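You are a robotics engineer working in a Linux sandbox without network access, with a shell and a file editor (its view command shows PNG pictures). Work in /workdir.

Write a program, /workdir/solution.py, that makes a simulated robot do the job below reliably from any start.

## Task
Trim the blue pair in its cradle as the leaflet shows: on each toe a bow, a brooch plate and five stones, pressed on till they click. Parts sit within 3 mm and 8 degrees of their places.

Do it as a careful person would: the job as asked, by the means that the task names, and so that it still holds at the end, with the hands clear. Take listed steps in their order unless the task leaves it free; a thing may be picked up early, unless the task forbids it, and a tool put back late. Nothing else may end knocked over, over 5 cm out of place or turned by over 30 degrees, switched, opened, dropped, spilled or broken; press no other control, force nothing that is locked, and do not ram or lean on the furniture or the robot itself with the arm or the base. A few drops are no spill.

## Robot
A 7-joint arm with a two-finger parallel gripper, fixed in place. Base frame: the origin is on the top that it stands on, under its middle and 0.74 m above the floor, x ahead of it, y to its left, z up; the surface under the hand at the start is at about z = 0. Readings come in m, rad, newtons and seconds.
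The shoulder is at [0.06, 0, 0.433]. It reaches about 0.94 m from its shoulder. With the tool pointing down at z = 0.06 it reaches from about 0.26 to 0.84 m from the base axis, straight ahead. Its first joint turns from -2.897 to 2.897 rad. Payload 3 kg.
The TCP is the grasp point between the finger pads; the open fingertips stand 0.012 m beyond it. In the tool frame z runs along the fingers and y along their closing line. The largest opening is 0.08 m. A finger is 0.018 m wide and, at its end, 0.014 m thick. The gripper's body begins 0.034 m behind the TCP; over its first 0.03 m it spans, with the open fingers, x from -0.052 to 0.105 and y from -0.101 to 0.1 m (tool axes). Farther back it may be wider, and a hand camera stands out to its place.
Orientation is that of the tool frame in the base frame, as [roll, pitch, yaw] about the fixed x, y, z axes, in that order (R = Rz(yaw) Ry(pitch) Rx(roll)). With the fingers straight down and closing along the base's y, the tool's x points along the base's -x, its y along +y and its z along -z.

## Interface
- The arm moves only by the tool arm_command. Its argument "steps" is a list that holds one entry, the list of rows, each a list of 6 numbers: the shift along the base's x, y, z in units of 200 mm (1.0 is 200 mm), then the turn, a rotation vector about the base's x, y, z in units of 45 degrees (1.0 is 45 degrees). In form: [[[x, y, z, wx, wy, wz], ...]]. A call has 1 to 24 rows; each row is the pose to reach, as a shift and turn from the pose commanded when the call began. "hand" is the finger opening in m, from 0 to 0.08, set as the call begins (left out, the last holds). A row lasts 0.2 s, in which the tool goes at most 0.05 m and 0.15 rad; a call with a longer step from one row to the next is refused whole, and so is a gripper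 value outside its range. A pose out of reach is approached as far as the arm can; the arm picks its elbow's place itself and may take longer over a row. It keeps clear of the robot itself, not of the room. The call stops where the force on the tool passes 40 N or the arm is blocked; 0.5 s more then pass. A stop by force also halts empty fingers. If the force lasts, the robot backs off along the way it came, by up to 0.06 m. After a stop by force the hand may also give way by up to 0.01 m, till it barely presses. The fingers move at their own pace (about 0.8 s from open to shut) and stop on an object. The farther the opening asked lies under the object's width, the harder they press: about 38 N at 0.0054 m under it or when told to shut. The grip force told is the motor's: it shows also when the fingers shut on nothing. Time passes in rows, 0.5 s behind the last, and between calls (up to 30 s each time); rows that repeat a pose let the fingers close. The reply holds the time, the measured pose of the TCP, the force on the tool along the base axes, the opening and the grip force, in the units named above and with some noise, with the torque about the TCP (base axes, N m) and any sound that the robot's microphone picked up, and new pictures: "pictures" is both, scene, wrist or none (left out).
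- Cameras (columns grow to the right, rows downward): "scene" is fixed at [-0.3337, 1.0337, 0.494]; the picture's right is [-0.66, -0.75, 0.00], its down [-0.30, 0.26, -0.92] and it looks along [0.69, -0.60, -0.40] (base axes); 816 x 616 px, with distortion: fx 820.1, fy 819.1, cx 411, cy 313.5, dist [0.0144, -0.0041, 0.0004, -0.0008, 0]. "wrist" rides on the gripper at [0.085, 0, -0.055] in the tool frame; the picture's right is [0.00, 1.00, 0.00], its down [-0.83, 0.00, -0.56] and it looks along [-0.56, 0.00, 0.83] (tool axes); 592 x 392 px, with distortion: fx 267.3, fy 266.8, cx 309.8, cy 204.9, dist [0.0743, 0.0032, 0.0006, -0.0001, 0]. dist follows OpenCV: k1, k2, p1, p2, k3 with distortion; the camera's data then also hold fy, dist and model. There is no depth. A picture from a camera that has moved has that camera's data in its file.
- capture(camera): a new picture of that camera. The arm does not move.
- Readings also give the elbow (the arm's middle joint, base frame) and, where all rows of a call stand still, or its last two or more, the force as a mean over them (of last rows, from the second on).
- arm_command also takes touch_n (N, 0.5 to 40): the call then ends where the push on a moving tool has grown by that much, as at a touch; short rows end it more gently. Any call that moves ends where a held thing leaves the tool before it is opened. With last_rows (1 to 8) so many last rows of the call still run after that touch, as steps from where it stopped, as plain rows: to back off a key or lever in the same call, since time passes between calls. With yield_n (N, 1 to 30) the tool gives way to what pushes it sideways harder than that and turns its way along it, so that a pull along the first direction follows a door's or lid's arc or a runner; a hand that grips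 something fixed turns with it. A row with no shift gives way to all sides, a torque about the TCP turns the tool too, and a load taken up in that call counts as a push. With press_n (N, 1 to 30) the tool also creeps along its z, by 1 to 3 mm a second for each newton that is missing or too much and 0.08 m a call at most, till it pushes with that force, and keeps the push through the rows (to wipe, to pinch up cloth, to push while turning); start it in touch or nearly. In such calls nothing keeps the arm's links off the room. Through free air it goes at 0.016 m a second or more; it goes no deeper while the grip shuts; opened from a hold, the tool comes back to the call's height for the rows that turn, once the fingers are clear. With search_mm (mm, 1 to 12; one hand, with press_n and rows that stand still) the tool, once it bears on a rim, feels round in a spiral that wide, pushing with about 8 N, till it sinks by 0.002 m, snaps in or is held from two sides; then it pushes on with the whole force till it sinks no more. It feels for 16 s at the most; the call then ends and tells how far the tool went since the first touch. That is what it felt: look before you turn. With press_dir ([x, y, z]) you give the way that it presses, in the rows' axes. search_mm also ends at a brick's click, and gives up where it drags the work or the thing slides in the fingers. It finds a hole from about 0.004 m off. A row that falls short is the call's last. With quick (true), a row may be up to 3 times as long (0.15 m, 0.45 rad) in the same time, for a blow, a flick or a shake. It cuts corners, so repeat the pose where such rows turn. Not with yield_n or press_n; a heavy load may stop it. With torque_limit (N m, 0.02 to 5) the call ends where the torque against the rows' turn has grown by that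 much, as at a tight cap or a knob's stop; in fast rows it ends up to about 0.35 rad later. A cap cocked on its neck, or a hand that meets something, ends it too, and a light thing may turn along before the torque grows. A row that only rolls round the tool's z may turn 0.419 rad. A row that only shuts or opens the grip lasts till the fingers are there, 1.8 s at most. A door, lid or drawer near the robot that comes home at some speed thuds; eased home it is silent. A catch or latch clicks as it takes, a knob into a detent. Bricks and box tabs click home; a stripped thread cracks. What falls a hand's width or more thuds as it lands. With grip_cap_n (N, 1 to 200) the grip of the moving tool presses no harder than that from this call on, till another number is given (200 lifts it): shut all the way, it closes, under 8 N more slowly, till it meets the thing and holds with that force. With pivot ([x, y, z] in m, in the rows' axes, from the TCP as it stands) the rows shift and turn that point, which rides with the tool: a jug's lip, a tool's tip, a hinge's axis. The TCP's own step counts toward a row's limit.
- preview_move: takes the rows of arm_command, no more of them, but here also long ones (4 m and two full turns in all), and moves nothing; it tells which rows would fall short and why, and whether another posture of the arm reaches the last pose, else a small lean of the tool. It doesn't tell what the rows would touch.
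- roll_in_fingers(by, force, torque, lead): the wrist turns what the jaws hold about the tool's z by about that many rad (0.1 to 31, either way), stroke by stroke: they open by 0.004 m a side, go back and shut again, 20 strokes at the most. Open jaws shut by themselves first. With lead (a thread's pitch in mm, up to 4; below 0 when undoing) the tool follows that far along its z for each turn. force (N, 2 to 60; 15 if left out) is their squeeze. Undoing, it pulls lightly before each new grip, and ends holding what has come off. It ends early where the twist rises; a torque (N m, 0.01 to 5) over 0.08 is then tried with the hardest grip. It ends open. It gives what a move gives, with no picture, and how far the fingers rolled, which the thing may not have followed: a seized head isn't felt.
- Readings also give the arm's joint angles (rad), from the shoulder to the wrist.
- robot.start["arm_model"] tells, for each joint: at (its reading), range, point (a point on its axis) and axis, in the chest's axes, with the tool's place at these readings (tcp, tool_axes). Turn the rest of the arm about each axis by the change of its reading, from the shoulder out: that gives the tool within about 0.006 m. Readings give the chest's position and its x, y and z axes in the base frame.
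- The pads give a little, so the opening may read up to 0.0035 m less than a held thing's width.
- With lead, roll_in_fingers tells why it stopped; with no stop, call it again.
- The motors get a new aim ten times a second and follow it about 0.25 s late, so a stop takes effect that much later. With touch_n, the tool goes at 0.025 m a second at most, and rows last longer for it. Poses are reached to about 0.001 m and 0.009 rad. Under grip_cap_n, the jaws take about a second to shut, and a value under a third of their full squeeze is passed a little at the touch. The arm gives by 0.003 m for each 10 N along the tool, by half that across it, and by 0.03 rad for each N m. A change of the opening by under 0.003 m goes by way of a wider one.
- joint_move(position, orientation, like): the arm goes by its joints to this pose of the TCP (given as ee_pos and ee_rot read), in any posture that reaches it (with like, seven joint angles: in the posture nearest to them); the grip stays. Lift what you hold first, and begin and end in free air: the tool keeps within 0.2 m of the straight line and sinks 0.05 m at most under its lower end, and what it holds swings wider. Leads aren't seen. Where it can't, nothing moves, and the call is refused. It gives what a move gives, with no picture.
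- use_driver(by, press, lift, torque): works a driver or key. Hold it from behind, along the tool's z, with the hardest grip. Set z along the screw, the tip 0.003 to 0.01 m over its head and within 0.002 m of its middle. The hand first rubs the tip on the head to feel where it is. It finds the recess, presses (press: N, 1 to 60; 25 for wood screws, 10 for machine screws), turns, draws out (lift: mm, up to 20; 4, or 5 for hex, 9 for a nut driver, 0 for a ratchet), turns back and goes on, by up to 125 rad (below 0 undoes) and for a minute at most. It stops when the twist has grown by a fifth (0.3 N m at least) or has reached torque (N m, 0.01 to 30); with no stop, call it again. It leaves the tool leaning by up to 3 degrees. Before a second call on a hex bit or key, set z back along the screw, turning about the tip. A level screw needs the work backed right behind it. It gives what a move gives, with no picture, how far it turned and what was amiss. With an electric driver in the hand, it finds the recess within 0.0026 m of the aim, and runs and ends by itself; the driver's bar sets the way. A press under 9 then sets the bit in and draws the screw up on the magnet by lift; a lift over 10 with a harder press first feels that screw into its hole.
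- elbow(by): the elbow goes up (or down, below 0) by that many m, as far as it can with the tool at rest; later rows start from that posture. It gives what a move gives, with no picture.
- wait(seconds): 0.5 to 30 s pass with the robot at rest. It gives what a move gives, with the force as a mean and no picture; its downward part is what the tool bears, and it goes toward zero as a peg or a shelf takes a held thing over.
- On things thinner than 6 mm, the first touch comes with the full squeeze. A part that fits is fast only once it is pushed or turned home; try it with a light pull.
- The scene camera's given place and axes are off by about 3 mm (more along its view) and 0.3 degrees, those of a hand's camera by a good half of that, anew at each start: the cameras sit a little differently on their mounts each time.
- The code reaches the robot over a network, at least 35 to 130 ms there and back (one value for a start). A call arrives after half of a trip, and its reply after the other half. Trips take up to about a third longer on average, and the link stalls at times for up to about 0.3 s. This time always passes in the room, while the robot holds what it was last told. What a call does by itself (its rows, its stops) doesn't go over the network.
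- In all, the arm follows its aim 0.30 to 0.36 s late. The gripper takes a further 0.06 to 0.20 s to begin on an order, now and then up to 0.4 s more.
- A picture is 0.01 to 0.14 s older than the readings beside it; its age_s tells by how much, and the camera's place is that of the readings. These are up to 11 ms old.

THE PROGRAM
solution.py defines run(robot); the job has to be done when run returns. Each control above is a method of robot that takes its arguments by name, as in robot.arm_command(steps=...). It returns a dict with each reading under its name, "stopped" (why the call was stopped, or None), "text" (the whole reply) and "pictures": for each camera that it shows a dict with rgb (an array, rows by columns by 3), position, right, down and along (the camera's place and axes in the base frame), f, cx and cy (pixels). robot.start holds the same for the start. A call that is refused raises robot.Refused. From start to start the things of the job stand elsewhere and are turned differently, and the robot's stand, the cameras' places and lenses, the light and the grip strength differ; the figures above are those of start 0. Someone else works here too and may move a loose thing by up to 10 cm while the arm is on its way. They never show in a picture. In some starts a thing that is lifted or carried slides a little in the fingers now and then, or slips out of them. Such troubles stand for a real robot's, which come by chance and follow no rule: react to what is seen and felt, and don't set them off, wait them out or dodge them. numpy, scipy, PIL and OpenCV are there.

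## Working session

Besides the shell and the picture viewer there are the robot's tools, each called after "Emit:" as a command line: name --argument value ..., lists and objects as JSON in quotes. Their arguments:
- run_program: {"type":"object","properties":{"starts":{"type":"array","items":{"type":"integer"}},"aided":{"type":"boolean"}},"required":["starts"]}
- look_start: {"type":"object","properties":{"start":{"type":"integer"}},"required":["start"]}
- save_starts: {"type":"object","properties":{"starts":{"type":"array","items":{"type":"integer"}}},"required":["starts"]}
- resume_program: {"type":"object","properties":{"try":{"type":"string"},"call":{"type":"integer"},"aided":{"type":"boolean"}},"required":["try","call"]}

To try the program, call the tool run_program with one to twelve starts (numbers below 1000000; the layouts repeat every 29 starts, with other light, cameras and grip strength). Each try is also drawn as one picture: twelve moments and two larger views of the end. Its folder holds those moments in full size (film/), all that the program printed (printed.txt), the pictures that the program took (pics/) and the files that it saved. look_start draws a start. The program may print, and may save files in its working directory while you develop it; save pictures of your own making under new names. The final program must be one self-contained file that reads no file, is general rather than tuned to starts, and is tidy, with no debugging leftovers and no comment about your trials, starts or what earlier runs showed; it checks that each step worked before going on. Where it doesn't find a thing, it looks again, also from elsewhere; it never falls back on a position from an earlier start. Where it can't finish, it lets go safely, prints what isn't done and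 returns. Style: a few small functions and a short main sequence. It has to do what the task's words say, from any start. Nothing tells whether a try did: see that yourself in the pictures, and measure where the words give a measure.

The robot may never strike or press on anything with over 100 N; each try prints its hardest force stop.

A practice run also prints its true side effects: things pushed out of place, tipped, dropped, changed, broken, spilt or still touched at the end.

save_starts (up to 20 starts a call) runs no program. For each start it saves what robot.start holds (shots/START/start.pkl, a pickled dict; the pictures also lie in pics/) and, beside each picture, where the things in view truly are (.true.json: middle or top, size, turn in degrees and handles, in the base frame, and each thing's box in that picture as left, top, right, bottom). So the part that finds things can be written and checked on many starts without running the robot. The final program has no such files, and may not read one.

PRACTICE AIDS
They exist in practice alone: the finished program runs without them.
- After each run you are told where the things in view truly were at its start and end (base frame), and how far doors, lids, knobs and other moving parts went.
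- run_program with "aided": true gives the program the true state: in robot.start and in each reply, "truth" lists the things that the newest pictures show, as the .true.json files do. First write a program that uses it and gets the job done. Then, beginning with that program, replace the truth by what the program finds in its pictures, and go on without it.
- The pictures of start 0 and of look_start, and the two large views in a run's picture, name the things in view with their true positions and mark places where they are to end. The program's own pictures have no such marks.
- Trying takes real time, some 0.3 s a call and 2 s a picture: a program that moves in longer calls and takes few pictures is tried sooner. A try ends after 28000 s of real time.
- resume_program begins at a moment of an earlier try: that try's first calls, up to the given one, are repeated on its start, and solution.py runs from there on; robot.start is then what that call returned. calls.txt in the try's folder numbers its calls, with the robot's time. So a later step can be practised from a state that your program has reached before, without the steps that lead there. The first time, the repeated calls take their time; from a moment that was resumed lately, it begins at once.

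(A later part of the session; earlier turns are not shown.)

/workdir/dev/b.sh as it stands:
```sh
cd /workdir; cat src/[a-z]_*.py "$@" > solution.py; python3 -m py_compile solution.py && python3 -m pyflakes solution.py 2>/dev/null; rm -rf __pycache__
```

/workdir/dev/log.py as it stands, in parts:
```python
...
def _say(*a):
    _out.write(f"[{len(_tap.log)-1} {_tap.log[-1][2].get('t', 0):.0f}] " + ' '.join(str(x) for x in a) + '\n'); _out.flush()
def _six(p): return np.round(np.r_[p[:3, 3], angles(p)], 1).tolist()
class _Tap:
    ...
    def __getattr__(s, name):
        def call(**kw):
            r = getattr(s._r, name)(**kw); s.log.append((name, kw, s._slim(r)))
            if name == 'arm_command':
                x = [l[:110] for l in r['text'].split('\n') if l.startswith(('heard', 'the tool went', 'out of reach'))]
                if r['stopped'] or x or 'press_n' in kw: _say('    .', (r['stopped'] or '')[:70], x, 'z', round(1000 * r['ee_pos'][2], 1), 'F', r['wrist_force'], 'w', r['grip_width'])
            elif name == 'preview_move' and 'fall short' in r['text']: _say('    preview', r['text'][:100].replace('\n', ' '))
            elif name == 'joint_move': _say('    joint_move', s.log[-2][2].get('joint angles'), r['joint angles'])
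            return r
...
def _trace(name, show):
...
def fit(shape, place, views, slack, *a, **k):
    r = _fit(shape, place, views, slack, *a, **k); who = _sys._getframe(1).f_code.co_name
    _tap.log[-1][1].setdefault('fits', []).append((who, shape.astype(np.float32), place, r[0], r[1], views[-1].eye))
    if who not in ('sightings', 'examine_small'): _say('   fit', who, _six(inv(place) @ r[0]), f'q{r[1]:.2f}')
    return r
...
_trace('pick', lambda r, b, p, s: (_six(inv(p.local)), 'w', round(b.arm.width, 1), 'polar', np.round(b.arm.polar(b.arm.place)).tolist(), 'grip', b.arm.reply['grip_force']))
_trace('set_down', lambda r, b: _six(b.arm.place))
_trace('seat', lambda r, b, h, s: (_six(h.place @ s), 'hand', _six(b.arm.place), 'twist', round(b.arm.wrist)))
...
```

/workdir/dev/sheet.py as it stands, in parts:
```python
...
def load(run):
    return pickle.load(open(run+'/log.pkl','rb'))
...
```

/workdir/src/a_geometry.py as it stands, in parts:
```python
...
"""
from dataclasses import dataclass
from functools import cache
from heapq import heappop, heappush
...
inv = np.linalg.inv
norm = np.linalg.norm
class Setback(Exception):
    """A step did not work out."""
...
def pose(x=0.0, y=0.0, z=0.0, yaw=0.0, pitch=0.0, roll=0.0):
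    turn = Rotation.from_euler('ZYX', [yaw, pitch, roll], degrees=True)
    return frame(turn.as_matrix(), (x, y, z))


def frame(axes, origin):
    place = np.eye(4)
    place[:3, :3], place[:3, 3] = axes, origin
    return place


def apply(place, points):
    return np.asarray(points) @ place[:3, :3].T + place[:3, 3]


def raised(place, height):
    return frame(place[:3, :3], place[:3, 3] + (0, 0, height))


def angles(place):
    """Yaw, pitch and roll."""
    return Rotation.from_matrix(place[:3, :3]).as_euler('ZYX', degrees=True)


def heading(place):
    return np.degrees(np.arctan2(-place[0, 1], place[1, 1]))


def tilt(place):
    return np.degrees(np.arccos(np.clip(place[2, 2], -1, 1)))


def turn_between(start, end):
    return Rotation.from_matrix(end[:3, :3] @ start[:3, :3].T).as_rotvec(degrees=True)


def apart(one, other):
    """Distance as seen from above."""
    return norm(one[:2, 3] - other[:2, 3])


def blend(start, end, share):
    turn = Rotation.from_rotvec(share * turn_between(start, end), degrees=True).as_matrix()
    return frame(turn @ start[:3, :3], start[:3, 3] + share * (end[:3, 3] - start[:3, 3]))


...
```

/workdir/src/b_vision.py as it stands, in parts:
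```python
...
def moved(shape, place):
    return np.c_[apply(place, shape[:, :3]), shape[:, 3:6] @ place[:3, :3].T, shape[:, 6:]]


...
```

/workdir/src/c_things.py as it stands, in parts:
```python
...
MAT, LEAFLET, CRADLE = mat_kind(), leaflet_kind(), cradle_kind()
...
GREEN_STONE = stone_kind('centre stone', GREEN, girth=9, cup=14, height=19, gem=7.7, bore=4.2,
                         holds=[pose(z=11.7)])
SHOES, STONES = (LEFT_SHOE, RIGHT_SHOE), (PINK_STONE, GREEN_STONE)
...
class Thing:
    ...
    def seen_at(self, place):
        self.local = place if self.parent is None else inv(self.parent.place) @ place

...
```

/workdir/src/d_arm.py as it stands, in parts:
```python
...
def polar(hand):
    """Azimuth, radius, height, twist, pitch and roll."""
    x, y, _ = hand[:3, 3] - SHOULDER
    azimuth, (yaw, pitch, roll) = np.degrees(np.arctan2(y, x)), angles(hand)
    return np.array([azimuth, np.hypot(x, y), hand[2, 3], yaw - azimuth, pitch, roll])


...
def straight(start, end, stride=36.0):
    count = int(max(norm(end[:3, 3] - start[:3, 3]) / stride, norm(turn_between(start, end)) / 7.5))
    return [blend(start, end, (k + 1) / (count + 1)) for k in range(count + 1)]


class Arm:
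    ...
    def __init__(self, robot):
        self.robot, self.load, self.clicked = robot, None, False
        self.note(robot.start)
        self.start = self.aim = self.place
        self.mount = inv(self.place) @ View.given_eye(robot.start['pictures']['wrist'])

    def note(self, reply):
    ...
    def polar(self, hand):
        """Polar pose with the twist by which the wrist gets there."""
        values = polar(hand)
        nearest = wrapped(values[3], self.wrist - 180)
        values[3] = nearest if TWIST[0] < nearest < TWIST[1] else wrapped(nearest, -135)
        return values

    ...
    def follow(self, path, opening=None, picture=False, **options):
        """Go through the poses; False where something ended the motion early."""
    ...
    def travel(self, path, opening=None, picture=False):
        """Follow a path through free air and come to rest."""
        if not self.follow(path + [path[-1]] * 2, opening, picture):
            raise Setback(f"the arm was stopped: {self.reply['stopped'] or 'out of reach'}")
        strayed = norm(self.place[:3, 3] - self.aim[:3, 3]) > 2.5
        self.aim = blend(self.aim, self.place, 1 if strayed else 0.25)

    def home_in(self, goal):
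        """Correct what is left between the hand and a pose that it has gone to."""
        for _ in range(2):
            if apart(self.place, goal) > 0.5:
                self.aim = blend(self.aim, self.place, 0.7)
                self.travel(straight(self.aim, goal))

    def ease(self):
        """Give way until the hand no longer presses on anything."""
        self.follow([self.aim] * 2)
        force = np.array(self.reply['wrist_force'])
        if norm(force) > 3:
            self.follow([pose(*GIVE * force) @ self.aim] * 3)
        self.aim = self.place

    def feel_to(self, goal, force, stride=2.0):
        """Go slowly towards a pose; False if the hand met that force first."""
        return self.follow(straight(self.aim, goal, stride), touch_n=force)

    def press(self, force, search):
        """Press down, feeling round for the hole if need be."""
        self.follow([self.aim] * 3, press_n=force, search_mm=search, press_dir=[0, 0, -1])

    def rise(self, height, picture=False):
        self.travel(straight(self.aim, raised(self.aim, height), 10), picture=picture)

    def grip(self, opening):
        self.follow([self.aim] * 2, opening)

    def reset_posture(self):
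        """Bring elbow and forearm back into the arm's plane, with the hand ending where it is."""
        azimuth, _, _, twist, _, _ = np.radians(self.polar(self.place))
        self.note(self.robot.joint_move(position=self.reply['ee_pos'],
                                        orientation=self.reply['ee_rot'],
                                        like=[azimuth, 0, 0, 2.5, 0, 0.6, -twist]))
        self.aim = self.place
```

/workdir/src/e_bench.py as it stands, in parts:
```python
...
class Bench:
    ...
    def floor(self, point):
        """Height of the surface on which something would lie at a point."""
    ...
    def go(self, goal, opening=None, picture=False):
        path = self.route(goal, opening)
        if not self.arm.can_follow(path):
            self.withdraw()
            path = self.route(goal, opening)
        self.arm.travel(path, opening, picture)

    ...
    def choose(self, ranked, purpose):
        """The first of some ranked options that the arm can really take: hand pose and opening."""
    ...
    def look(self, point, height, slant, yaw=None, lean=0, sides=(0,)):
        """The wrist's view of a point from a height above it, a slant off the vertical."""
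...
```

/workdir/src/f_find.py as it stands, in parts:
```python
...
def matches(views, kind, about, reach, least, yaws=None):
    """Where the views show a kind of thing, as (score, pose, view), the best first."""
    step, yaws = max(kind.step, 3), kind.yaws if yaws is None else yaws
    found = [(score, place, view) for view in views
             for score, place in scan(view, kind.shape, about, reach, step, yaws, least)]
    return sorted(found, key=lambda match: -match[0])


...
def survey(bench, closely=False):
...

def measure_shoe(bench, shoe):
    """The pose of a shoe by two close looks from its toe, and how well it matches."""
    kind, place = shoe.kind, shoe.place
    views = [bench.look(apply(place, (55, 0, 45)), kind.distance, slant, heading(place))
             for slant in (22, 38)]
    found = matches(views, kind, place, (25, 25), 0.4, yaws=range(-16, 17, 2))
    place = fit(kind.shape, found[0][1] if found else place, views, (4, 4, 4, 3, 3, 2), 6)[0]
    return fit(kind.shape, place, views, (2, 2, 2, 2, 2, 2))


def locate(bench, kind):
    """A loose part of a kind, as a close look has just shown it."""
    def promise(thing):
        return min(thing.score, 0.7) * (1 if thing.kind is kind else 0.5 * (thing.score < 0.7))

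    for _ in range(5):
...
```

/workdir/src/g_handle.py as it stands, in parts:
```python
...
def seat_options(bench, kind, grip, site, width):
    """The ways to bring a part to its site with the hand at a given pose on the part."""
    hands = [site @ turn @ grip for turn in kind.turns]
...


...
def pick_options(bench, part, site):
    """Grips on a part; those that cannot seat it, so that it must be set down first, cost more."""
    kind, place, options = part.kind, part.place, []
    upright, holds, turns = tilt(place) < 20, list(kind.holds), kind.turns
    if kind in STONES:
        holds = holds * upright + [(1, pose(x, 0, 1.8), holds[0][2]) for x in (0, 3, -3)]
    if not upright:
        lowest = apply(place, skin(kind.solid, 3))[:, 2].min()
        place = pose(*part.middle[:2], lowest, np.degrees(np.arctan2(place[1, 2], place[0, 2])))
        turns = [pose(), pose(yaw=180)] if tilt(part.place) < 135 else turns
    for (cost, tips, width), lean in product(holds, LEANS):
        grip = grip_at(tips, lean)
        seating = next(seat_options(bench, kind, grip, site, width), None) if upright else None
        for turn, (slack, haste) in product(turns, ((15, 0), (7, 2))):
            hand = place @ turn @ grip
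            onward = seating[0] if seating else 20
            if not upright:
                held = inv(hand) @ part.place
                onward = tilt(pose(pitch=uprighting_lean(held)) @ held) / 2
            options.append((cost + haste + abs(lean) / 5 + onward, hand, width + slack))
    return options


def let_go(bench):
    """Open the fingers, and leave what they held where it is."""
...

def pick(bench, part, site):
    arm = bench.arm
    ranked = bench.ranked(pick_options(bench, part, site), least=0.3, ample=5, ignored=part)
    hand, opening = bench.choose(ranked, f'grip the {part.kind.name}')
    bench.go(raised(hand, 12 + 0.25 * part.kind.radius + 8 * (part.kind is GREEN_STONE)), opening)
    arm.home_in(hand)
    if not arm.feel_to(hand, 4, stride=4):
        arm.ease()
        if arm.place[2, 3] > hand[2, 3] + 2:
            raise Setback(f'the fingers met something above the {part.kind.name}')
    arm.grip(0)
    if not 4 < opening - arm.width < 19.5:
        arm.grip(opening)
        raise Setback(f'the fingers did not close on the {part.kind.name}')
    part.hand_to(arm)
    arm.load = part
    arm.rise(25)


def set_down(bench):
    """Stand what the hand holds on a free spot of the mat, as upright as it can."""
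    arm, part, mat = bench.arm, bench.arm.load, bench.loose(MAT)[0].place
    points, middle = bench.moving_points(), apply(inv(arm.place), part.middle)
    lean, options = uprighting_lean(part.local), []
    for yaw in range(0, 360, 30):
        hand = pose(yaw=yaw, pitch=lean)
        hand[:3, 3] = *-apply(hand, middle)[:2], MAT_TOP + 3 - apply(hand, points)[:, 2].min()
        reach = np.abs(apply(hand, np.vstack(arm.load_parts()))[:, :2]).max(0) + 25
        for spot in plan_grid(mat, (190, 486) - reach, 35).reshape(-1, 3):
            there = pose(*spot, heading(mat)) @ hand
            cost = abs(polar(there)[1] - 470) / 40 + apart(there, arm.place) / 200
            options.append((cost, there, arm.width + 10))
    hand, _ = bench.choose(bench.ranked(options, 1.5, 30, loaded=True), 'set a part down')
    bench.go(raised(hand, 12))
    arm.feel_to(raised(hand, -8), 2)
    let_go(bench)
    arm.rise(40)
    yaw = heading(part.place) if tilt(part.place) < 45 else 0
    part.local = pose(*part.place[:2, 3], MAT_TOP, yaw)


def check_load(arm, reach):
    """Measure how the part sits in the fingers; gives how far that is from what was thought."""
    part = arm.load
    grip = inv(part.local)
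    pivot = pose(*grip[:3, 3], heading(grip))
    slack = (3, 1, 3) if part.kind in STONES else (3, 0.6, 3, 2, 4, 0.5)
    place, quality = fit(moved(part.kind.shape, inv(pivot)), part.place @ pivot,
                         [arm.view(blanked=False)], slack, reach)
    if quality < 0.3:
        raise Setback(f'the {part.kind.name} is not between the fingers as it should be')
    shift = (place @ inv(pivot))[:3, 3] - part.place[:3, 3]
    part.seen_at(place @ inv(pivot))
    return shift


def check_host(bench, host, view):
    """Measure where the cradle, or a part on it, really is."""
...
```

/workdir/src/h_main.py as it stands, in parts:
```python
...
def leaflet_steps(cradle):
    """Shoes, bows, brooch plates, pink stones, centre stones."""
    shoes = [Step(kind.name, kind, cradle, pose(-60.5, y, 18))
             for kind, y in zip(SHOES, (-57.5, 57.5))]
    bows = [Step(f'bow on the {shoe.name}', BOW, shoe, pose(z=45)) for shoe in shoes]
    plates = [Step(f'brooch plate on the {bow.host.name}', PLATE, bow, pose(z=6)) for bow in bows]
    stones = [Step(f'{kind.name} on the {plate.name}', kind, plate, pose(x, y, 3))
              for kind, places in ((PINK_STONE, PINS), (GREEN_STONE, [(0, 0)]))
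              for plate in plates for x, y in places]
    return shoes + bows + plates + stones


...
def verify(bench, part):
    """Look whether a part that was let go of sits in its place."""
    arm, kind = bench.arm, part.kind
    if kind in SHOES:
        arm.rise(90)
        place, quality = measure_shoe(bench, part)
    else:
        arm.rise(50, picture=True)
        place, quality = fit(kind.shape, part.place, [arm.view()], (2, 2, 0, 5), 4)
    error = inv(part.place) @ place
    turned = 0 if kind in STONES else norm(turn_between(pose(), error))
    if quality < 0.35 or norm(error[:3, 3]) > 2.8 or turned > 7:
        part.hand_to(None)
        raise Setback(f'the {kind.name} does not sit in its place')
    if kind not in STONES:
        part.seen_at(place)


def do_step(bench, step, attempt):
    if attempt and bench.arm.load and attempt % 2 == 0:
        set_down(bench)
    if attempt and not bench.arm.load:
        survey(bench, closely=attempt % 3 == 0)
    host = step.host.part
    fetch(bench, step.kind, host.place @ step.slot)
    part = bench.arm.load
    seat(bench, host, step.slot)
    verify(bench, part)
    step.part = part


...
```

View /workdir/v/a.png

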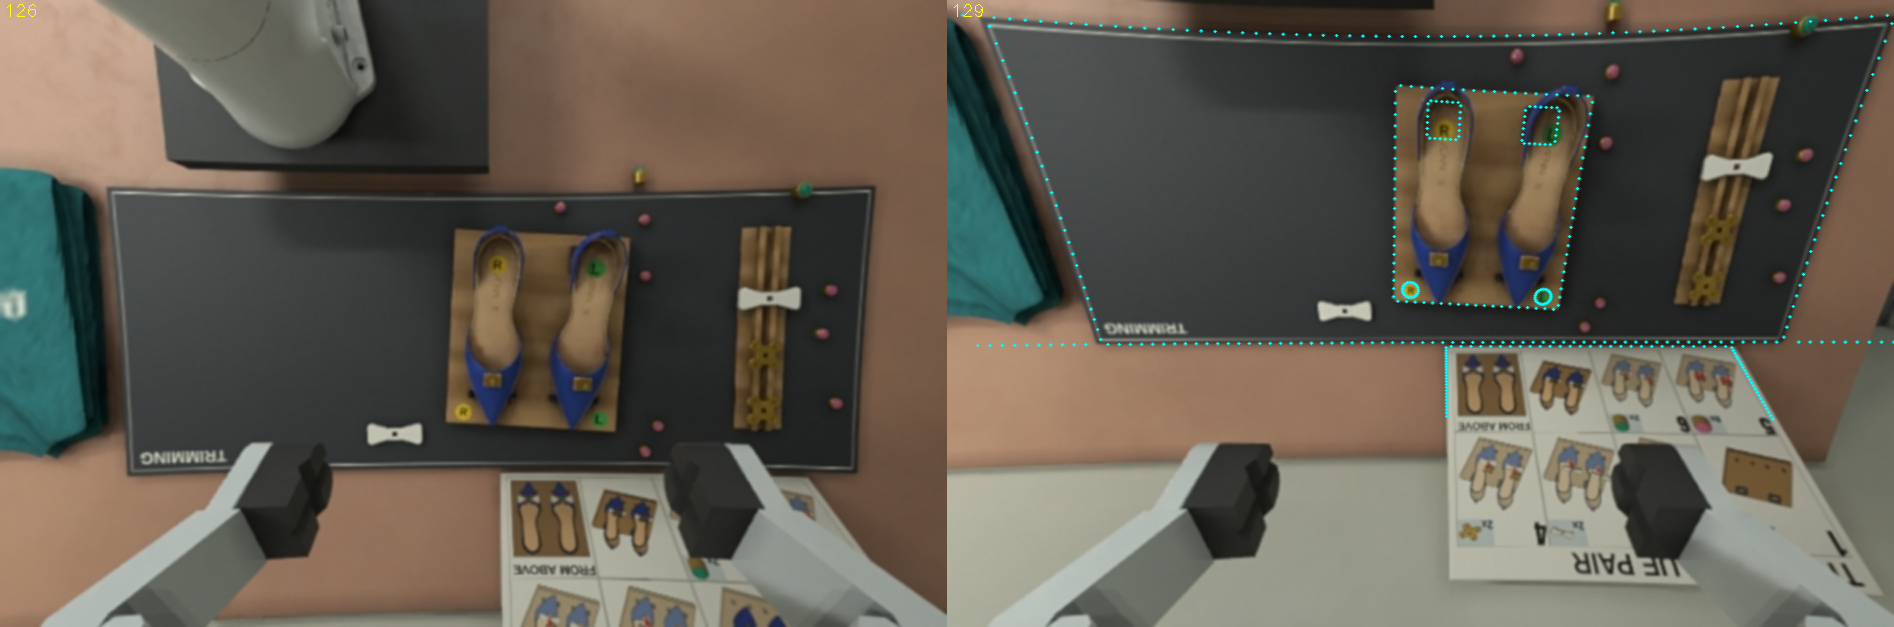

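```bash
cd /workdir && python3 - <<'E'
def sub(f,a,b):
    s=open(f).read(); assert s.count(a)==1,(f,a,s.count(a)); open(f,'w').write(s.replace(a,b))
sub('src/a_geometry.py','from dataclasses import dataclass\n','from contextlib import suppress\nfrom dataclasses import dataclass\n')
D='src/d_arm.py'
sub(D,'''    def home_in(self, goal):
        """Correct what is left between the hand and a pose that it has gone to."""
        for _ in range(2):
            if apart(self.place, goal) > 0.5:
                self.aim = blend(self.aim, self.place, 0.7)
                self.travel(straight(self.aim, goal))
''','''    def home_in(self, goal):
        """Correct what is left between the hand and a pose that it has gone to."""
        for _ in range(2):
            if apart(self.place, goal) > 0.6:
                self.aim = blend(self.aim, self.place, 0.7)
                self.travel(straight(self.aim, goal))
''')
sub(D,'''    def grip(self, opening):
        self.follow([self.aim] * 2, opening)
''','''    def grip(self, opening, picture=False):
        self.follow([self.aim] * 2, opening, picture)
''')
sub(D,'''        azimuth, _, _, twist, _, _ = np.radians(self.polar(self.place))
        self.note(self.robot.joint_move(position=self.reply['ee_pos'],
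                                        orientation=self.reply['ee_rot'],
                                        like=[azimuth, 0, 0, 2.5, 0, 0.6, -twist]))
        self.aim = self.place
''','''        with suppress(self.robot.Refused):
            if abs(self.reply['joint angles'][4]) > 0.4:
                self.note(self.robot.elbow(by=0.4))
            azimuth, _, _, twist, _, _ = np.radians(self.polar(self.place))
            self.note(self.robot.joint_move(position=self.reply['ee_pos'],
                                            orientation=self.reply['ee_rot'],
                                            like=[azimuth, 0, 0, 2.5, 0, 0.6, -twist]))
        self.aim = self.place
''')
F='src/f_find.py'
sub(F,'''def measure_shoe(bench, shoe):
    """The pose of a shoe by two close looks from its toe, and how well it matches."""
    kind, place = shoe.kind, shoe.place
    views = [bench.look(apply(place, (55, 0, 45)), kind.distance, slant, heading(place))
             for slant in (22, 38)]
    found = matches(views, kind, place, (25, 25), 0.4, yaws=range(-16, 17, 2))
    place = fit(kind.shape, found[0][1] if found else place, views, (4, 4, 4, 3, 3, 2), 6)[0]
    return fit(kind.shape, place, views, (2, 2, 2, 2, 2, 2))
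''','''def measure_shoe(bench, shoe):
    """The pose of a shoe by two close looks from its toe, and how well it matches."""
    kind, place = shoe.kind, shoe.place
    views = [bench.look(apply(place, (55, 0, 45)), kind.distance, slant, heading(place))
             for slant in (22, 38)]
    if shoe.parent:
        check_host(bench, shoe.parent, views)
    found = matches(views, kind, place, (25, 25), 0.4, yaws=range(-16, 17, 2))
    place = fit(kind.shape, found[0][1] if found else place, views, (4, 4, 4, 3, 3, 2), 6)[0]
    place, quality = fit(kind.shape, place, views, (2, 2, 2, 2, 2, 2))
    floors = {bench.floor(apply(place, (x, y, 0))) for x, y in ((0, -25), (0, 25), (158, 0))}
    level = fit(kind.shape, pose(*place[:2, 3], max(floors), heading(place)), views, (3, 3, 0, 2), 5)
    stands_level = shoe.parent is None and len(floors) == 1 and level[1] > quality - 0.1
    return level if stands_level else (place, quality)
''')
sub(F,'''def measure_shoe(''','''def check_host(bench, host, views):
    """Measure where the cradle, or a part on it, really is."""
    shapes = [moved(thing.kind.shape, thing.local) for thing in bench.things
              if thing.parent is host and thing.kind in STONES]
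    slack = (2, 2, 0, 1 if host.kind in (CRADLE, *SHOES) else 4)
    place, quality = fit(np.vstack([host.kind.shape, *shapes]), host.place, views, slack)
    if quality < 0.3:
        raise Setback(f'the {host.kind.name} is not where it was')
    host.seen_at(place)


def measure_shoe(''')
H='src/h_main.py'
sub(H,'''pose(-60.5, y, 18))
             for kind, y in zip(SHOES, (-57.5, 57.5))]''','''pose(-59.5, y, 18))
             for kind, y in zip(SHOES, (-56.2, 56.2))]''')
s=open('src/g_handle.py').read()
a=s.index('def pick(bench'); b=s.index('def set_down')
s=s[:a]+'''def see_load(arm, reach):
    """Where the latest picture shows the held part, in the hand's frame."""
    part = arm.load
    grip = inv(part.local)
    pivot = pose(*grip[:3, 3], heading(grip))
    slack = (3, 1, 3) if part.kind in STONES else (3, 0.6, 3, 1, 4, 0.5)
    place, quality = fit(moved(part.kind.shape, inv(pivot)), part.place @ pivot,
                         [arm.view(blanked=False)], slack, reach)
    if quality < 0.3:
        raise Setback(f'the {part.kind.name} is not between the fingers as it should be')
    return inv(arm.place) @ place @ inv(pivot)


def check_load(arm, reach):
    """Follow the held part if it has slid since it was gripped; tells whether it has."""
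    part = arm.load
    local = see_load(arm, reach) @ inv(arm.load_bias)
    points = part.kind.shape[:, :3]
    slid = norm(apply(local, points) - apply(part.local, points), axis=1).mean()
    if slid > 0.7 + part.kind.radius / 80:
        part.local = local
    return part.local is local


def pick(bench, part, site):
    arm = bench.arm
    ranked = bench.ranked(pick_options(bench, part, site), least=0.3, ample=5, ignored=part)
    hand, opening = bench.choose(ranked, f'grip the {part.kind.name}')
    hover = raised(hand, 12 + 0.25 * part.kind.radius + 8 * (part.kind is GREEN_STONE))
    bench.go(hover, opening)
    arm.home_in(hover)
    if not arm.feel_to(hand, 4, stride=4):
        arm.ease()
        if arm.place[2, 3] > hand[2, 3] + 2:
            raise Setback(f'the fingers met something above the {part.kind.name}')
    arm.grip(0, picture=True)
    if not 4 < opening - arm.width < 19.5:
        arm.grip(opening)
        raise Setback(f'the fingers did not close on the {part.kind.name}')
    miss = inv(arm.place) @ hand
    part.local = pose(miss[0, 3], 0, miss[2, 3], pitch=angles(miss)[1]) @ inv(hand) @ part.place
    part.parent, arm.load, arm.load_bias = arm, part, pose()
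    if tilt(part.place) < 20:
        arm.load_bias = inv(part.local) @ see_load(arm, 4)
    arm.rise(25)


'''+s[b:]
a=s.index('def check_load(arm, reach):\n    """Measure how')
s=s[:a]+'''def press_home(arm, kind, hand):
    """Go down onto post or pin, feel for it if the part lands beside it, and push."""
    arm.clicked = False
    arm.feel_to(raised(hand, -6), 2.5)
    if kind not in SHOES and arm.place[2, 3] - hand[2, 3] > kind.travel - 2.5:
        arm.press(kind.push, search=3)
        arm.ease()
    if kind in STONES and not arm.clicked:
        arm.feel_to(raised(arm.aim, -12), kind.push, stride=1)
    arm.ease()
    if arm.place[2, 3] - hand[2, 3] > 2.5 + (kind in SHOES) or (kind in STONES and not arm.clicked):
        raise Setback(f'the {kind.name} did not go home')


def seat(bench, host, slot):
    """Put the held part on its host and press it home."""
    arm, part, kind = bench.arm, bench.arm.load, bench.arm.load.kind

    def plan():
        ranked = seat_options(bench, kind, inv(part.local), host.place @ slot, arm.width)
        return bench.choose(ranked, f'seat the {kind.name}')[0]

    yaw, lean, _ = angles(plan())
    if kind in SHOES:
        view = bench.look(host.middle, 300, 25, yaw, sides=(230, -230))
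    else:
        view = bench.look((host.place @ slot)[:3, 3], kind.distance, 18 - lean, yaw, lean)
    check_load(arm, 6)
    check_host(bench, host, [view])
    for _ in range(3):
        hand = plan()
        bench.go(raised(hand, kind.travel + 6), picture=True)
        if not check_load(arm, 4):
            break
    arm.home_in(raised(hand, kind.travel + 6))
    press_home(arm, kind, hand)
    let_go(bench)
    part.parent = host
    part.local = min((slot @ turn for turn in kind.turns),
                     key=lambda local: norm(turn_between(host.place @ local, part.local)))


'''
s=s.replace("upright, holds, turns = tilt(place) < 20,","upright, holds, turns = bool(tilt(place) < 20),")
open('src/g_handle.py','w').write(s)
sub(D,"self.robot, self.load, self.clicked = robot, None, False","self.robot, self.clicked = robot, False\n        self.load, self.load_bias = None, pose()    # the held part, and how it seemed misplaced")
sub(H,'''    if quality < 0.35 or norm(error[:3, 3]) > 2.8 or turned > 7:''','''    most = (4.5, 2.3) if kind in SHOES else (2.8, 7)
    if quality < 0.35 or norm(error[:3, 3]) > most[0] or turned > most[1]:''')
sub(H,'''    if attempt and bench.arm.load and attempt % 2 == 0:
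        set_down(bench)
    if attempt and not bench.arm.load:
        survey(bench, closely=attempt % 3 == 0)
''','''    if attempt and bench.arm.load and attempt % 2 == 0:
        set_down(bench)
    if attempt and not (bench.arm.load and step.kind in SHOES):
        survey(bench, closely=attempt % 3 == 0)
''')
sub('dev/log.py',"_trace('set_down'","_trace('check_load', lambda r, a, reach: ('SLID', _six(inv(a.load.local))) if r else None)\n_trace('set_down'")
sub('dev/log.py',"            elif name == 'joint_move':","            elif name in ('joint_move', 'elbow'):")
sub('dev/log.py',"_say('    joint_move',","_say('   ', name,")
E
sh dev/b.sh dev/log.py; sed -n '/^def verify/,/^def do_step/p' src/h_main.py
```

```text
def verify(bench, part):
    """Look whether a part that was let go of sits in its place."""
    arm, kind = bench.arm, part.kind
    if kind in SHOES:
        arm.rise(90)
        place, quality = measure_shoe(bench, part)
    else:
        arm.rise(50, picture=True)
        place, quality = fit(kind.shape, part.place, [arm.view()], (2, 2, 0, 5), 4)
    error = inv(part.place) @ place
    turned = 0 if kind in STONES else norm(turn_between(pose(), error))
    most = (4.5, 2.3) if kind in SHOES else (2.8, 7)
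    if quality < 0.35 or norm(error[:3, 3]) > most[0] or turned > most[1]:
        part.hand_to(None)
        raise Setback(f'the {kind.name} does not sit in its place')
    if kind not in STONES:
        part.seen_at(place)


def do_step(bench, step, attempt):
```

Emit:
run_program --starts '[29,30,36,33]' --aided true

```text
start 29: the program ran to its end; ended at 389 s after 161 calls; force stops 0; side effects: none; picture: runs/016_start29/film.png
truly, at the start (base frame, m): shoe cradle middle [0.375, 0.32, 0.027], turned -90.0 degrees; blue left shoe middle [0.413, -0.08, 0.063], turned -99.0 degrees; blue right shoe middle [0.466, 0.128, 0.061], turned 78.0 degrees; white bow middle [0.23, 0.68, 0.024], turned -90.0 degrees; gold brooch plate middle [0.373, 0.68, 0.025], turned -90.0 degrees; white bow middle [0.298, 0.68, 0.024], turned -90.0 degrees; gold brooch plate middle [0.447, 0.68, 0.025], turned -90.0 degrees; pink stone middle [0.232, 0.753, 0.015], turned 139.0 degrees; pink stone middle [0.458, 0.474, 0.015], turned -8.0 degrees; pink stone middle [0.187, 0.569, 0.015], turned 10.0 degrees; pink stone middle [0.243, 0.514, 0.015], turned 94.0 degrees; green centre stone middle [0.46, 0.565, 0.018], turned 128.0 degrees; pink stone middle [0.437, 0.614, 0.015], turned 60.0 degrees; pink stone middle [0.203, 0.762, 0.015], turned -1.0 degrees; pink stone middle [0.172, 0.701, 0.015], turned 135.0 degrees; pink stone middle [0.334, 0.464, 0.015], turned -113.0 degrees
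truly, at the end (base frame, m): shoe cradle middle [0.375, 0.32, 0.027], turned -90.0 degrees; blue left shoe middle [0.372, 0.264, 0.081], turned 89.0 degrees; blue right shoe middle [0.466, 0.128, 0.061], turned 78.0 degrees; white bow middle [0.23, 0.68, 0.024], turned -90.0 degrees; gold brooch plate middle [0.373, 0.68, 0.025], turned -90.0 degrees; white bow middle [0.298, 0.68, 0.024], turned -90.0 degrees; gold brooch plate middle [0.447, 0.68, 0.025], turned -90.0 degrees; pink stone middle [0.232, 0.753, 0.015], turned 139.0 degrees; pink stone middle [0.458, 0.474, 0.015], turned -8.0 degrees; pink stone middle [0.187, 0.569, 0.015], turned 10.0 degrees; pink stone middle [0.243, 0.514, 0.015], turned 94.0 degrees; green centre stone middle [0.46, 0.565, 0.018], turned 128.0 degrees; pink stone middle [0.437, 0.614, 0.015], turned 60.0 degrees; pink stone middle [0.203, 0.762, 0.015], turned -1.0 degrees; pink stone middle [0.172, 0.701, 0.015], turned 135.0 degrees; pink stone middle [0.334, 0.464, 0.015], turned -113.0 degrees
Not done: right shoe and the 14 steps after it
cpu 167 calls 162

start 30: the program ran to its end; ended at 719 s after 302 calls; force stops 0; side effects: none; picture: runs/016_start30/film.png
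truly, at the start (base frame, m): shoe cradle middle [0.341, 0.278, 0.027], turned 87.0 degrees; blue left shoe middle [0.362, -0.172, 0.063], turned -76.0 degrees; blue right shoe middle [0.524, 0.03, 0.06], turned -97.0 degrees; white bow middle [0.23, 0.58, 0.024], turned -90.0 degrees; gold brooch plate middle [0.373, 0.58, 0.025], turned -90.0 degrees; white bow middle [0.298, 0.58, 0.024], turned -90.0 degrees; gold brooch plate middle [0.447, 0.58, 0.025], turned -90.0 degrees; pink stone middle [0.472, 0.446, 0.015], turned -56.0 degrees; pink stone middle [0.438, 0.675, 0.015], turned 102.0 degrees; pink stone middle [0.267, 0.425, 0.015], turned -57.0 degrees; pink stone middle [0.193, 0.421, 0.015], turned -161.0 degrees; green centre stone middle [0.135, 0.415, 0.009], turned -86.0 degrees; pink stone middle [0.288, 0.661, 0.015], turned 36.0 degrees; pink stone middle [0.176, 0.31, 0.015], turned -101.0 degrees; pink stone middle [0.508, 0.429, 0.015], turned -76.0 degrees; pink stone middle [0.345, 0.654, 0.015], turned 118.0 degrees
truly, at the end (base frame, m): shoe cradle middle [0.341, 0.278, 0.027], turned 87.0 degrees; blue left shoe middle [0.347, 0.334, 0.081], turned -94.0 degrees; blue right shoe middle [0.336, 0.22, 0.081], turned -94.0 degrees; white bow middle [0.403, 0.33, 0.075], turned -95.0 degrees; gold brooch plate middle [0.373, 0.58, 0.025], turned -90.0 degrees; white bow middle [0.393, 0.216, 0.075], turned -94.0 degrees; gold brooch plate middle [0.447, 0.58, 0.025], turned -90.0 degrees; pink stone middle [0.472, 0.446, 0.015], turned -56.0 degrees; pink stone middle [0.438, 0.675, 0.015], turned 102.0 degrees; pink stone middle [0.267, 0.425, 0.015], turned -57.0 degrees; pink stone middle [0.193, 0.421, 0.015], turned -161.0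 degrees; green centre stone middle [0.135, 0.415, 0.009], turned -86.0 degrees; pink stone middle [0.288, 0.661, 0.015], turned 36.0 degrees; pink stone middle [0.176, 0.31, 0.015], turned -101.0 degrees; pink stone middle [0.508, 0.429, 0.015], turned -76.0 degrees; pink stone middle [0.345, 0.654, 0.015], turned 118.0 degrees
Not done: bow on the right shoe and the 12 steps after it
cpu 247 calls 303

start 36: the program ran to its end; ended at 354 s after 166 calls; force stops 0; side effects: none; picture: runs/016_start36/film.png
truly, at the start (base frame, m): shoe cradle middle [0.375, 0.22, 0.027], turned -90.0 degrees; blue left shoe middle [0.368, -0.115, 0.063], turned 90.0 degrees; blue right shoe middle [0.368, 0.0, 0.063], turned 90.0 degrees; white bow middle [0.23, 0.58, 0.024], turned -90.0 degrees; gold brooch plate middle [0.373, 0.58, 0.025], turned -90.0 degrees; white bow middle [0.298, 0.58, 0.024], turned -90.0 degrees; gold brooch plate middle [0.447, 0.58, 0.025], turned -90.0 degrees; pink stone middle [0.244, 0.436, 0.015], turned 21.0 degrees; pink stone middle [0.186, 0.432, 0.015], turned -121.0 degrees; pink stone middle [0.468, 0.474, 0.015], turned 28.0 degrees; pink stone middle [0.43, 0.396, 0.015], turned 67.0 degrees; green centre stone middle [0.473, 0.408, 0.018], turned -95.0 degrees; pink stone middle [0.494, 0.366, 0.015], turned -116.0 degrees; pink stone middle [0.186, 0.27, 0.015], turned -10.0 degrees; pink stone middle [0.298, 0.366, 0.015], turned -128.0 degrees; pink stone middle [0.22, 0.658, 0.015], turned 112.0 degrees
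truly, at the end (base frame, m): shoe cradle middle [0.375, 0.22, 0.027], turned -90.0 degrees; blue left shoe middle [0.374, 0.165, 0.081], turned 90.0 degrees; blue right shoe middle [0.294, 0.04, 0.063], turned 98.0 degrees; white bow middle [0.23, 0.58, 0.024], turned -90.0 degrees; gold brooch plate middle [0.373, 0.58, 0.025], turned -90.0 degrees; white bow middle [0.298, 0.58, 0.024], turned -90.0 degrees; gold brooch plate middle [0.447, 0.58, 0.025], turned -90.0 degrees; pink stone middle [0.244, 0.436, 0.015], turned 21.0 degrees; pink stone middle [0.186, 0.432, 0.015], turned -121.0 degrees; pink stone middle [0.468, 0.474, 0.015], turned 28.0 degrees; pink stone middle [0.43, 0.396, 0.015], turned 67.0 degrees; green centre stone middle [0.473, 0.408, 0.018], turned -95.0 degrees; pink stone middle [0.494, 0.366, 0.015], turned -116.0 degrees; pink stone middle [0.186, 0.27, 0.015], turned -10.0 degrees; pink stone middle [0.298, 0.366, 0.015], turned -128.0 degrees; pink stone middle [0.22, 0.658, 0.015], turned 112.0 degrees
Not done: right shoe and the 14 steps after it
cpu 156 calls 167

start 33: the program ran to its end; ended at 392 s after 168 calls; force stops 0; side effects: none; picture: runs/016_start33/film.png
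truly, at the start (base frame, m): shoe cradle middle [0.202, -0.372, 0.027], turned -82.0 degrees; blue left shoe middle [-0.115, -0.368, 0.063], turned 0.0 degrees; blue right shoe middle [0.0, -0.368, 0.063], turned 0.0 degrees; white bow middle [0.58, -0.23, 0.024], turned -180.0 degrees; gold brooch plate middle [0.58, -0.373, 0.025], turned 180.0 degrees; white bow middle [0.58, -0.298, 0.024], turned -180.0 degrees; gold brooch plate middle [0.58, -0.447, 0.025], turned 180.0 degrees; pink stone middle [0.642, -0.519, 0.015], turned 88.0 degrees; pink stone middle [0.507, -0.216, 0.015], turned 44.0 degrees; pink stone middle [0.664, -0.483, 0.015], turned -147.0 degrees; pink stone middle [0.398, -0.337, 0.015], turned 92.0 degrees; green centre stone middle [0.646, -0.264, 0.018], turned -25.0 degrees; pink stone middle [0.165, -0.206, 0.015], turned 84.0 degrees; pink stone middle [0.427, -0.335, 0.015], turned -31.0 degrees; pink stone middle [0.367, -0.464, 0.015], turned -62.0 degrees; pink stone middle [0.525, -0.174, 0.015], turned -151.0 degrees
truly, at the end (base frame, m): shoe cradle middle [0.202, -0.372, 0.027], turned -83.0 degrees; blue left shoe middle [0.208, -0.435, 0.087], turned 94.0 degrees; blue right shoe middle [0.0, -0.368, 0.063], turned 0.0 degrees; white bow middle [0.58, -0.23, 0.024], turned 180.0 degrees; gold brooch plate middle [0.58, -0.373, 0.025], turned 180.0 degrees; white bow middle [0.58, -0.298, 0.024], turned 180.0 degrees; gold brooch plate middle [0.58, -0.447, 0.025], turned 180.0 degrees; pink stone middle [0.642, -0.519, 0.015], turned 88.0 degrees; pink stone middle [0.507, -0.216, 0.015], turned 44.0 degrees; pink stone middle [0.664, -0.483, 0.015], turned -147.0 degrees; pink stone middle [0.398, -0.337, 0.015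], turned 92.0 degrees; green centre stone middle [0.646, -0.264, 0.018], turned -25.0 degrees; pink stone middle [0.165, -0.206, 0.015], turned 84.0 degrees; pink stone middle [0.427, -0.335, 0.015], turned -31.0 degrees; pink stone middle [0.367, -0.464, 0.015], turned -62.0 degrees; pink stone middle [0.525, -0.174, 0.015], turned -151.0 degrees
Not done: left shoe and the 15 steps after it
cpu 162 calls 169
```

```bash
cd /workdir && cat > dev/o.sh <<'E'
# usage: o.sh run start [from-call] [to-call]  - compact log
awk -v a=${3:-0} -v b=${4:-99999} '{n=substr($1,2)+0; if(n>=a&&n<=b)print}' /workdir/runs/$1_start$2/out.txt | grep -v -e 'fit find' -e 'fit take_stock' -e 'fit calibrate' -e PRINT -e '^\[[0-9 ]*\] recover' | sed -e 's/stopped in row [0-9]*: the force on the tool changed by as much as wa[a-z ]*/touch /' -e 's/, /,/g' | cut -c1-${W:-170}
E
for s in 29 36 33; do echo == $s; sh dev/o.sh 016 $s 23 100; done
```

```text
== 29
[28 81]    fit measure_shoe [-1.4,-2.5,0.7,0.3,0.1,-0.5] q0.78
[28 81]    fit measure_shoe [-0.0,-0.1,-0.1,0.0,0.0,-0.0] q0.78
[28 81]    fit measure_shoe [0.2,0.3,0.0,0.1,0.0,0.0] q0.77
[28 81] locate ('left shoe',[469.3,-88.8,9.0,171.1,0.0,0.0]) (2s)
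[35 92]    fit see_load [0.2,0.3,2.9,-0.6,-0.9,0.3] q0.72
[36 93] pick ([84.9,-3.5,32.9,0.0,-0.2,0.0],'w',49.6,'polar',[-12.0,334.0,66.0,184.0,-0.0,-0.0],'grip',44.3) 
[39 103]    fit see_load [-0.2,-0.8,2.1,-1.0,0.2,-2.1] q0.68
[39 103]    fit check_host [0.6,0.9,0.0,-0.0,0.0,0.0] q0.81
[41 108]    fit see_load [-0.2,-0.8,2.0,-1.0,0.3,-2.0] q0.66
[44 114]     . touch [] z 60.0 F [-0.6,-0.4,-1.6] w 0.0495
[47 117] seat ([315.9,264.5,27.0,0.2,0.0,0.0],'hand',[401.1,260.0,60.1,0.3,-0.3,-0.0],'twist',-35) (3s)
[52 123]    fit check_host [-1.2,-0.6,0.0,-0.2,0.0,0.0] q0.59
[52 123]    fit measure_shoe [-0.5,-0.2,0.6,-0.7,0.1,-0.6] q0.80
[52 123]    fit measure_shoe [-0.0,-0.0,-0.1,-0.0,0.0,-0.1] q0.79
[52 123]    fit measure_shoe [-0.0,0.3,0.0,1.8,0.0,0.0] q0.52
[52 123] do_step DONE left shoe (6s)
[56 129]    fit measure_shoe [-0.2,2.1,1.7,-1.3,3.5,-1.1] q0.78
[56 129]    fit measure_shoe [-0.0,0.0,-0.0,0.0,0.1,0.0] q0.77
[56 129]    fit measure_shoe [2.7,0.8,0.0,-0.8,0.0,0.0] q0.58
[56 129] locate ('right shoe',[407.0,139.1,10.7,-11.6,3.6,-1.1]) 
[60 136]     . touch [] z 43.6 F [-1.5,0.3,0.8] w 0.0646
[61 137] SETBACK in pick the fingers met something above the right shoe
[65 145]     joint_move [0.358,-0.136,-0.079,2.517,-0.01,0.766,-0.78] [0.358,-0.136,-0.077,2.517,-0.012,0.766,-0.777]
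[71 151] take_stock mat [344,316,0] 0 s1.00; leafl [544,539,0] 0 s1.00; cradl [374,320,9] 0 s1.00; right [408,139,9] -10 s0.97; rack [337,679,9] 179 s0.58; bow [295,682,2
[75 172]    fit measure_shoe [-0.3,-3.2,1.9,0.8,3.6,-1.0] q0.77
[75 172]    fit measure_shoe [-0.1,-0.1,0.1,0.0,0.1,-0.1] q0.76
[75 172]    fit measure_shoe [2.8,0.8,0.0,-0.6,0.0,0.0] q0.58
[75 172] locate ('right shoe',[407.0,139.3,11.0,-11.6,3.7,-1.1]) 
[80 180]     . touch [] z 43.2 F [-0.6,0.7,0.4] w 0.0643
[81 181] SETBACK in pick the fingers met something above the right shoe
[85 190]     joint_move [0.047,-0.141,0.239,2.515,0.04,0.766,-0.815] [0.267,-0.136,0.017,2.513,-0.005,0.766,-0.778]
[91 195] take_stock mat [344,317,0] 0 s1.00; leafl [544,539,0] 0 s1.00; cradl [374,320,9] 0 s1.00; right [408,140,9] -10 s0.97; rack [337,680,9] 179 s0.58; bow [295,680,2
[95 215]    fit measure_shoe [2.6,-0.9,1.8,0.7,3.6,-1.0] q0.79
[95 215]    fit measure_shoe [-0.0,-0.1,0.0,0.0,0.1,-0.1] q0.79
[95 215]    fit measure_shoe [2.9,0.8,0.0,-1.0,0.0,0.0] q0.58
[95 215] locate ('right shoe',[406.9,139.4,10.8,-11.6,3.7,-1.1]) 
[100 223]     . touch [] z 43.5 F [-0.8,1.1,1.2] w 0.0646
== 36
[23 50] take_stock mat [343,222,0] 0 s1.00; leafl [543,438,0] 0 s1.00; cradl [375,220,9] 0 s1.00; right [311,-3,9] 0 s0.92; left  [311,-114,9] -2 s0.70; rack [336,576,9] 
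[23 50] explore DONE (39s)
[29 75]    fit measure_shoe [0.6,-1.4,0.7,-0.1,0.2,-0.7] q0.81
[29 75]    fit measure_shoe [-0.0,-0.1,0.0,-0.0,0.0,-0.1] q0.81
[29 75]    fit measure_shoe [0.3,0.5,0.0,0.1,0.0,0.0] q0.77
[29 75] locate ('left shoe',[311.6,-114.9,9.0,-0.1,0.0,0.0]) 
[34 84]    fit see_load [0.7,0.2,0.5,-0.2,0.6,-0.0] q0.65
[35 85] pick ([87.3,-3.5,33.2,0.0,-0.1,-0.0],'w',49.4,'polar',[-19.0,359.0,66.0,19.0,-0.0,0.0],'grip',24.5) 
[38 95]    fit see_load [0.7,0.3,0.2,-0.1,0.8,-0.1] q0.65
[38 95]    fit check_host [0.3,-0.2,0.0,0.1,0.0,0.0] q0.81
[40 100]    fit see_load [0.7,0.2,0.4,-0.2,0.8,-0.0] q0.65
[43 106]     . touch [] z 60.3 F [0.4,-0.4,-2.6] w 0.0493
[46 110] seat ([316.0,163.4,27.0,0.2,0.0,0.0],'hand',[404.2,161.2,60.0,0.2,-0.1,-0.1],'twist',-87) (3s)
[52 116]    fit check_host [-1.2,-0.1,0.0,-0.3,0.0,0.0] q0.67
[52 116]    fit measure_shoe [-2.4,-1.4,1.0,-0.3,0.2,-0.4] q0.79
[52 116]    fit measure_shoe [0.0,0.0,-0.1,-0.0,-0.0,-0.0] q0.78
[52 116]    fit measure_shoe [-0.0,0.0,0.0,2.0,0.0,0.0] q0.53
[52 116] do_step DONE left shoe (6s)
[58 121]    fit measure_shoe [3.0,-5.3,-3.3,2.6,4.5,0.8] q0.07
[58 121]    fit measure_shoe [0.9,-0.5,0.1,0.9,0.6,0.4] q0.07
[58 121]    fit measure_shoe [3.8,-1.6,0.0,2.4,0.0,0.0] q0.06
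[58 121] SETBACK in locate no right shoe was found
[62 129]     joint_move [-1.0,-0.264,0.99,2.52,0.314,0.791,-1.025] [-0.033,-0.15,0.014,2.532,0.005,0.752,-0.792]
[68 134] take_stock mat [344,223,0] 0 s1.00; leafl [544,438,0] 0 s1.00; cradl [374,220,9] -0 s1.00; right [236,31,9] 9 s0.94; rack [337,577,9] 179 s0.60; bow [295,580,21]
[74 154]    fit measure_shoe [1.3,0.9,3.0,-0.4,1.3,-0.2] q0.85
[74 154]    fit measure_shoe [-0.0,-0.0,0.1,0.0,0.1,0.0] q0.84
[74 154]    fit measure_shoe [0.5,0.2,0.0,-0.0,0.0,0.0] q0.82
[74 154] locate ('right shoe',[237.5,32.0,9.0,8.1,0.0,0.0]) 
[79 160]     .  ['out of reach,approached as far as the arm can: row 5 (row 5: joint 4,6 at its end (1 is at the shoulder); sh'] z 78.4 F [-0.1,-0.3,0.6] w 0.0647
[80 162] SETBACK in pick the fingers met something above the right shoe
[84 170]     joint_move [0.276,-0.141,-0.099,2.522,-0.017,0.759,-0.777] [0.183,-0.141,-0.007,2.524,0.002,0.756,-0.789]
[90 175] take_stock mat [344,223,0] 0 s1.00; leafl [544,438,0] 0 s1.00; cradl [374,220,9] -0 s1.00; right [236,31,9] 9 s0.94; rack [337,577,9] 179 s0.60; bow [295,580,21]
[96 195]    fit measure_shoe [1.1,0.8,2.5,-0.4,1.1,-0.4] q0.84
[96 195]    fit measure_shoe [-0.1,-0.0,0.3,0.0,0.1,0.0] q0.85
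[96 195]    fit measure_shoe [0.5,0.4,0.0,-0.0,0.0,0.0] q0.81
[96 195] locate ('right shoe',[237.4,32.1,9.0,8.1,0.0,0.0]) 
== 33
[26 74]    fit measure_shoe [1.1,-0.7,0.5,0.3,0.1,-0.3] q0.77
[26 74]    fit measure_shoe [-0.0,-0.1,-0.1,-0.0,0.0,-0.1] q0.77
[26 74]    fit measure_shoe [0.2,0.3,0.0,0.0,0.0,0.0] q0.76
[26 74] locate ('left shoe',[-114.6,-311.8,9.0,-90.2,0.0,0.0]) 
[31 83]    fit see_load [-1.1,0.7,6.0,-1.2,1.2,-1.0] q0.59
[32 85] pick ([85.6,-3.5,33.3,0.0,-0.0,-0.0],'w',49.7,'polar',[-114.0,436.0,66.0,24.0,0.0,-0.0],'grip',25.7) 
[34 94]    fit see_load [-1.1,-0.7,2.2,-1.3,1.5,-1.1] q0.65
[34 94] check_load ('SLID',[85.5,-2.1,37.1,0.1,-0.3,0.1]) 
[34 94]    fit check_host [0.6,0.4,0.0,-0.1,0.0,0.0] q0.71
[36 100]    fit see_load [-1.2,0.4,3.8,-1.6,2.4,-1.3] q0.68
[38 105]     . touch [] z 69.5 F [0.6,-0.4,-1.6] w 0.0493
[39 106] SETBACK in seat the left shoe did not go home
[44 114]     joint_move [-2.241,-0.272,1.063,2.506,0.337,0.803,-1.033] [-1.152,-0.136,-0.033,2.517,-0.003,0.766,-0.782]
[46 119]    fit see_load [-1.2,0.2,5.0,-1.6,2.1,-1.1] q0.74
[46 119]    fit check_host [0.3,0.0,0.0,-0.1,0.0,0.0] q0.76
[48 125]    fit see_load [-0.4,0.2,1.1,-1.2,1.2,0.1] q0.53
[48 125] check_load ('SLID',[84.9,-1.5,42.0,0.1,-0.3,-0.9]) 
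[50 127]    fit see_load [0.4,-0.5,-0.7,-0.5,-1.4,0.1] q0.49
[50 127] check_load ('SLID',[83.6,-0.1,48.6,-0.7,2.3,-1.9]) 
[52 129]    fit see_load [-0.5,-0.1,0.9,-1.4,2.7,0.0] q0.53
[52 129] check_load ('SLID',[83.3,0.9,53.7,-0.5,0.8,-3.0]) 
[53 133]     . touch [] z 74.7 F [1.3,-0.5,-1.2] w 0.0493
[56 137] seat ([150.6,-434.6,27.0,7.2,0.0,0.0],'hand',[232.9,-423.2,74.7,6.7,2.5,-2.1],'twist',72) (5s)
[61 143]    fit check_host [-1.3,-0.4,0.0,-0.0,0.0,0.0] q0.60
[61 143]    fit measure_shoe [-5.0,3.9,10.3,2.9,3.1,12.0] q0.71
[61 143]    fit measure_shoe [-0.2,0.3,0.4,0.0,0.3,0.4] q0.70
[61 143]    fit measure_shoe [2.6,0.7,0.0,1.0,0.0,0.0] q0.22
[61 143] SETBACK in do_step the left shoe does not sit in its place
[65 149]     joint_move [-1.162,-0.143,-0.162,2.525,-0.031,0.752,-0.759] [-1.278,-0.141,-0.047,2.525,-0.007,0.752,-0.78]
[71 155] take_stock mat [216,-345,0] -90 s1.00; leafl [438,-545,0] -90 s1.00; cradl [201,-372,9] 7 s1.00; right [0,-311,9] -90 s0.93; left  [612,-267,9] 178 s0.51; rack [
[78 181]    fit measure_shoe [-3.8,5.9,4.2,-0.0,-0.6,-1.7] q0.17
[78 181]    fit measure_shoe [-0.5,0.3,1.0,0.2,0.2,-1.0] q0.20
[78 181]    fit measure_shoe [1.5,1.6,0.0,-0.0,0.0,0.0] q0.19
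[78 181] SETBACK in locate no left shoe was found
[82 190]     joint_move [-0.712,-0.143,0.241,2.519,0.042,0.763,-0.819] [-0.565,-0.14,0.093,2.519,0.014,0.763,-0.799]
```

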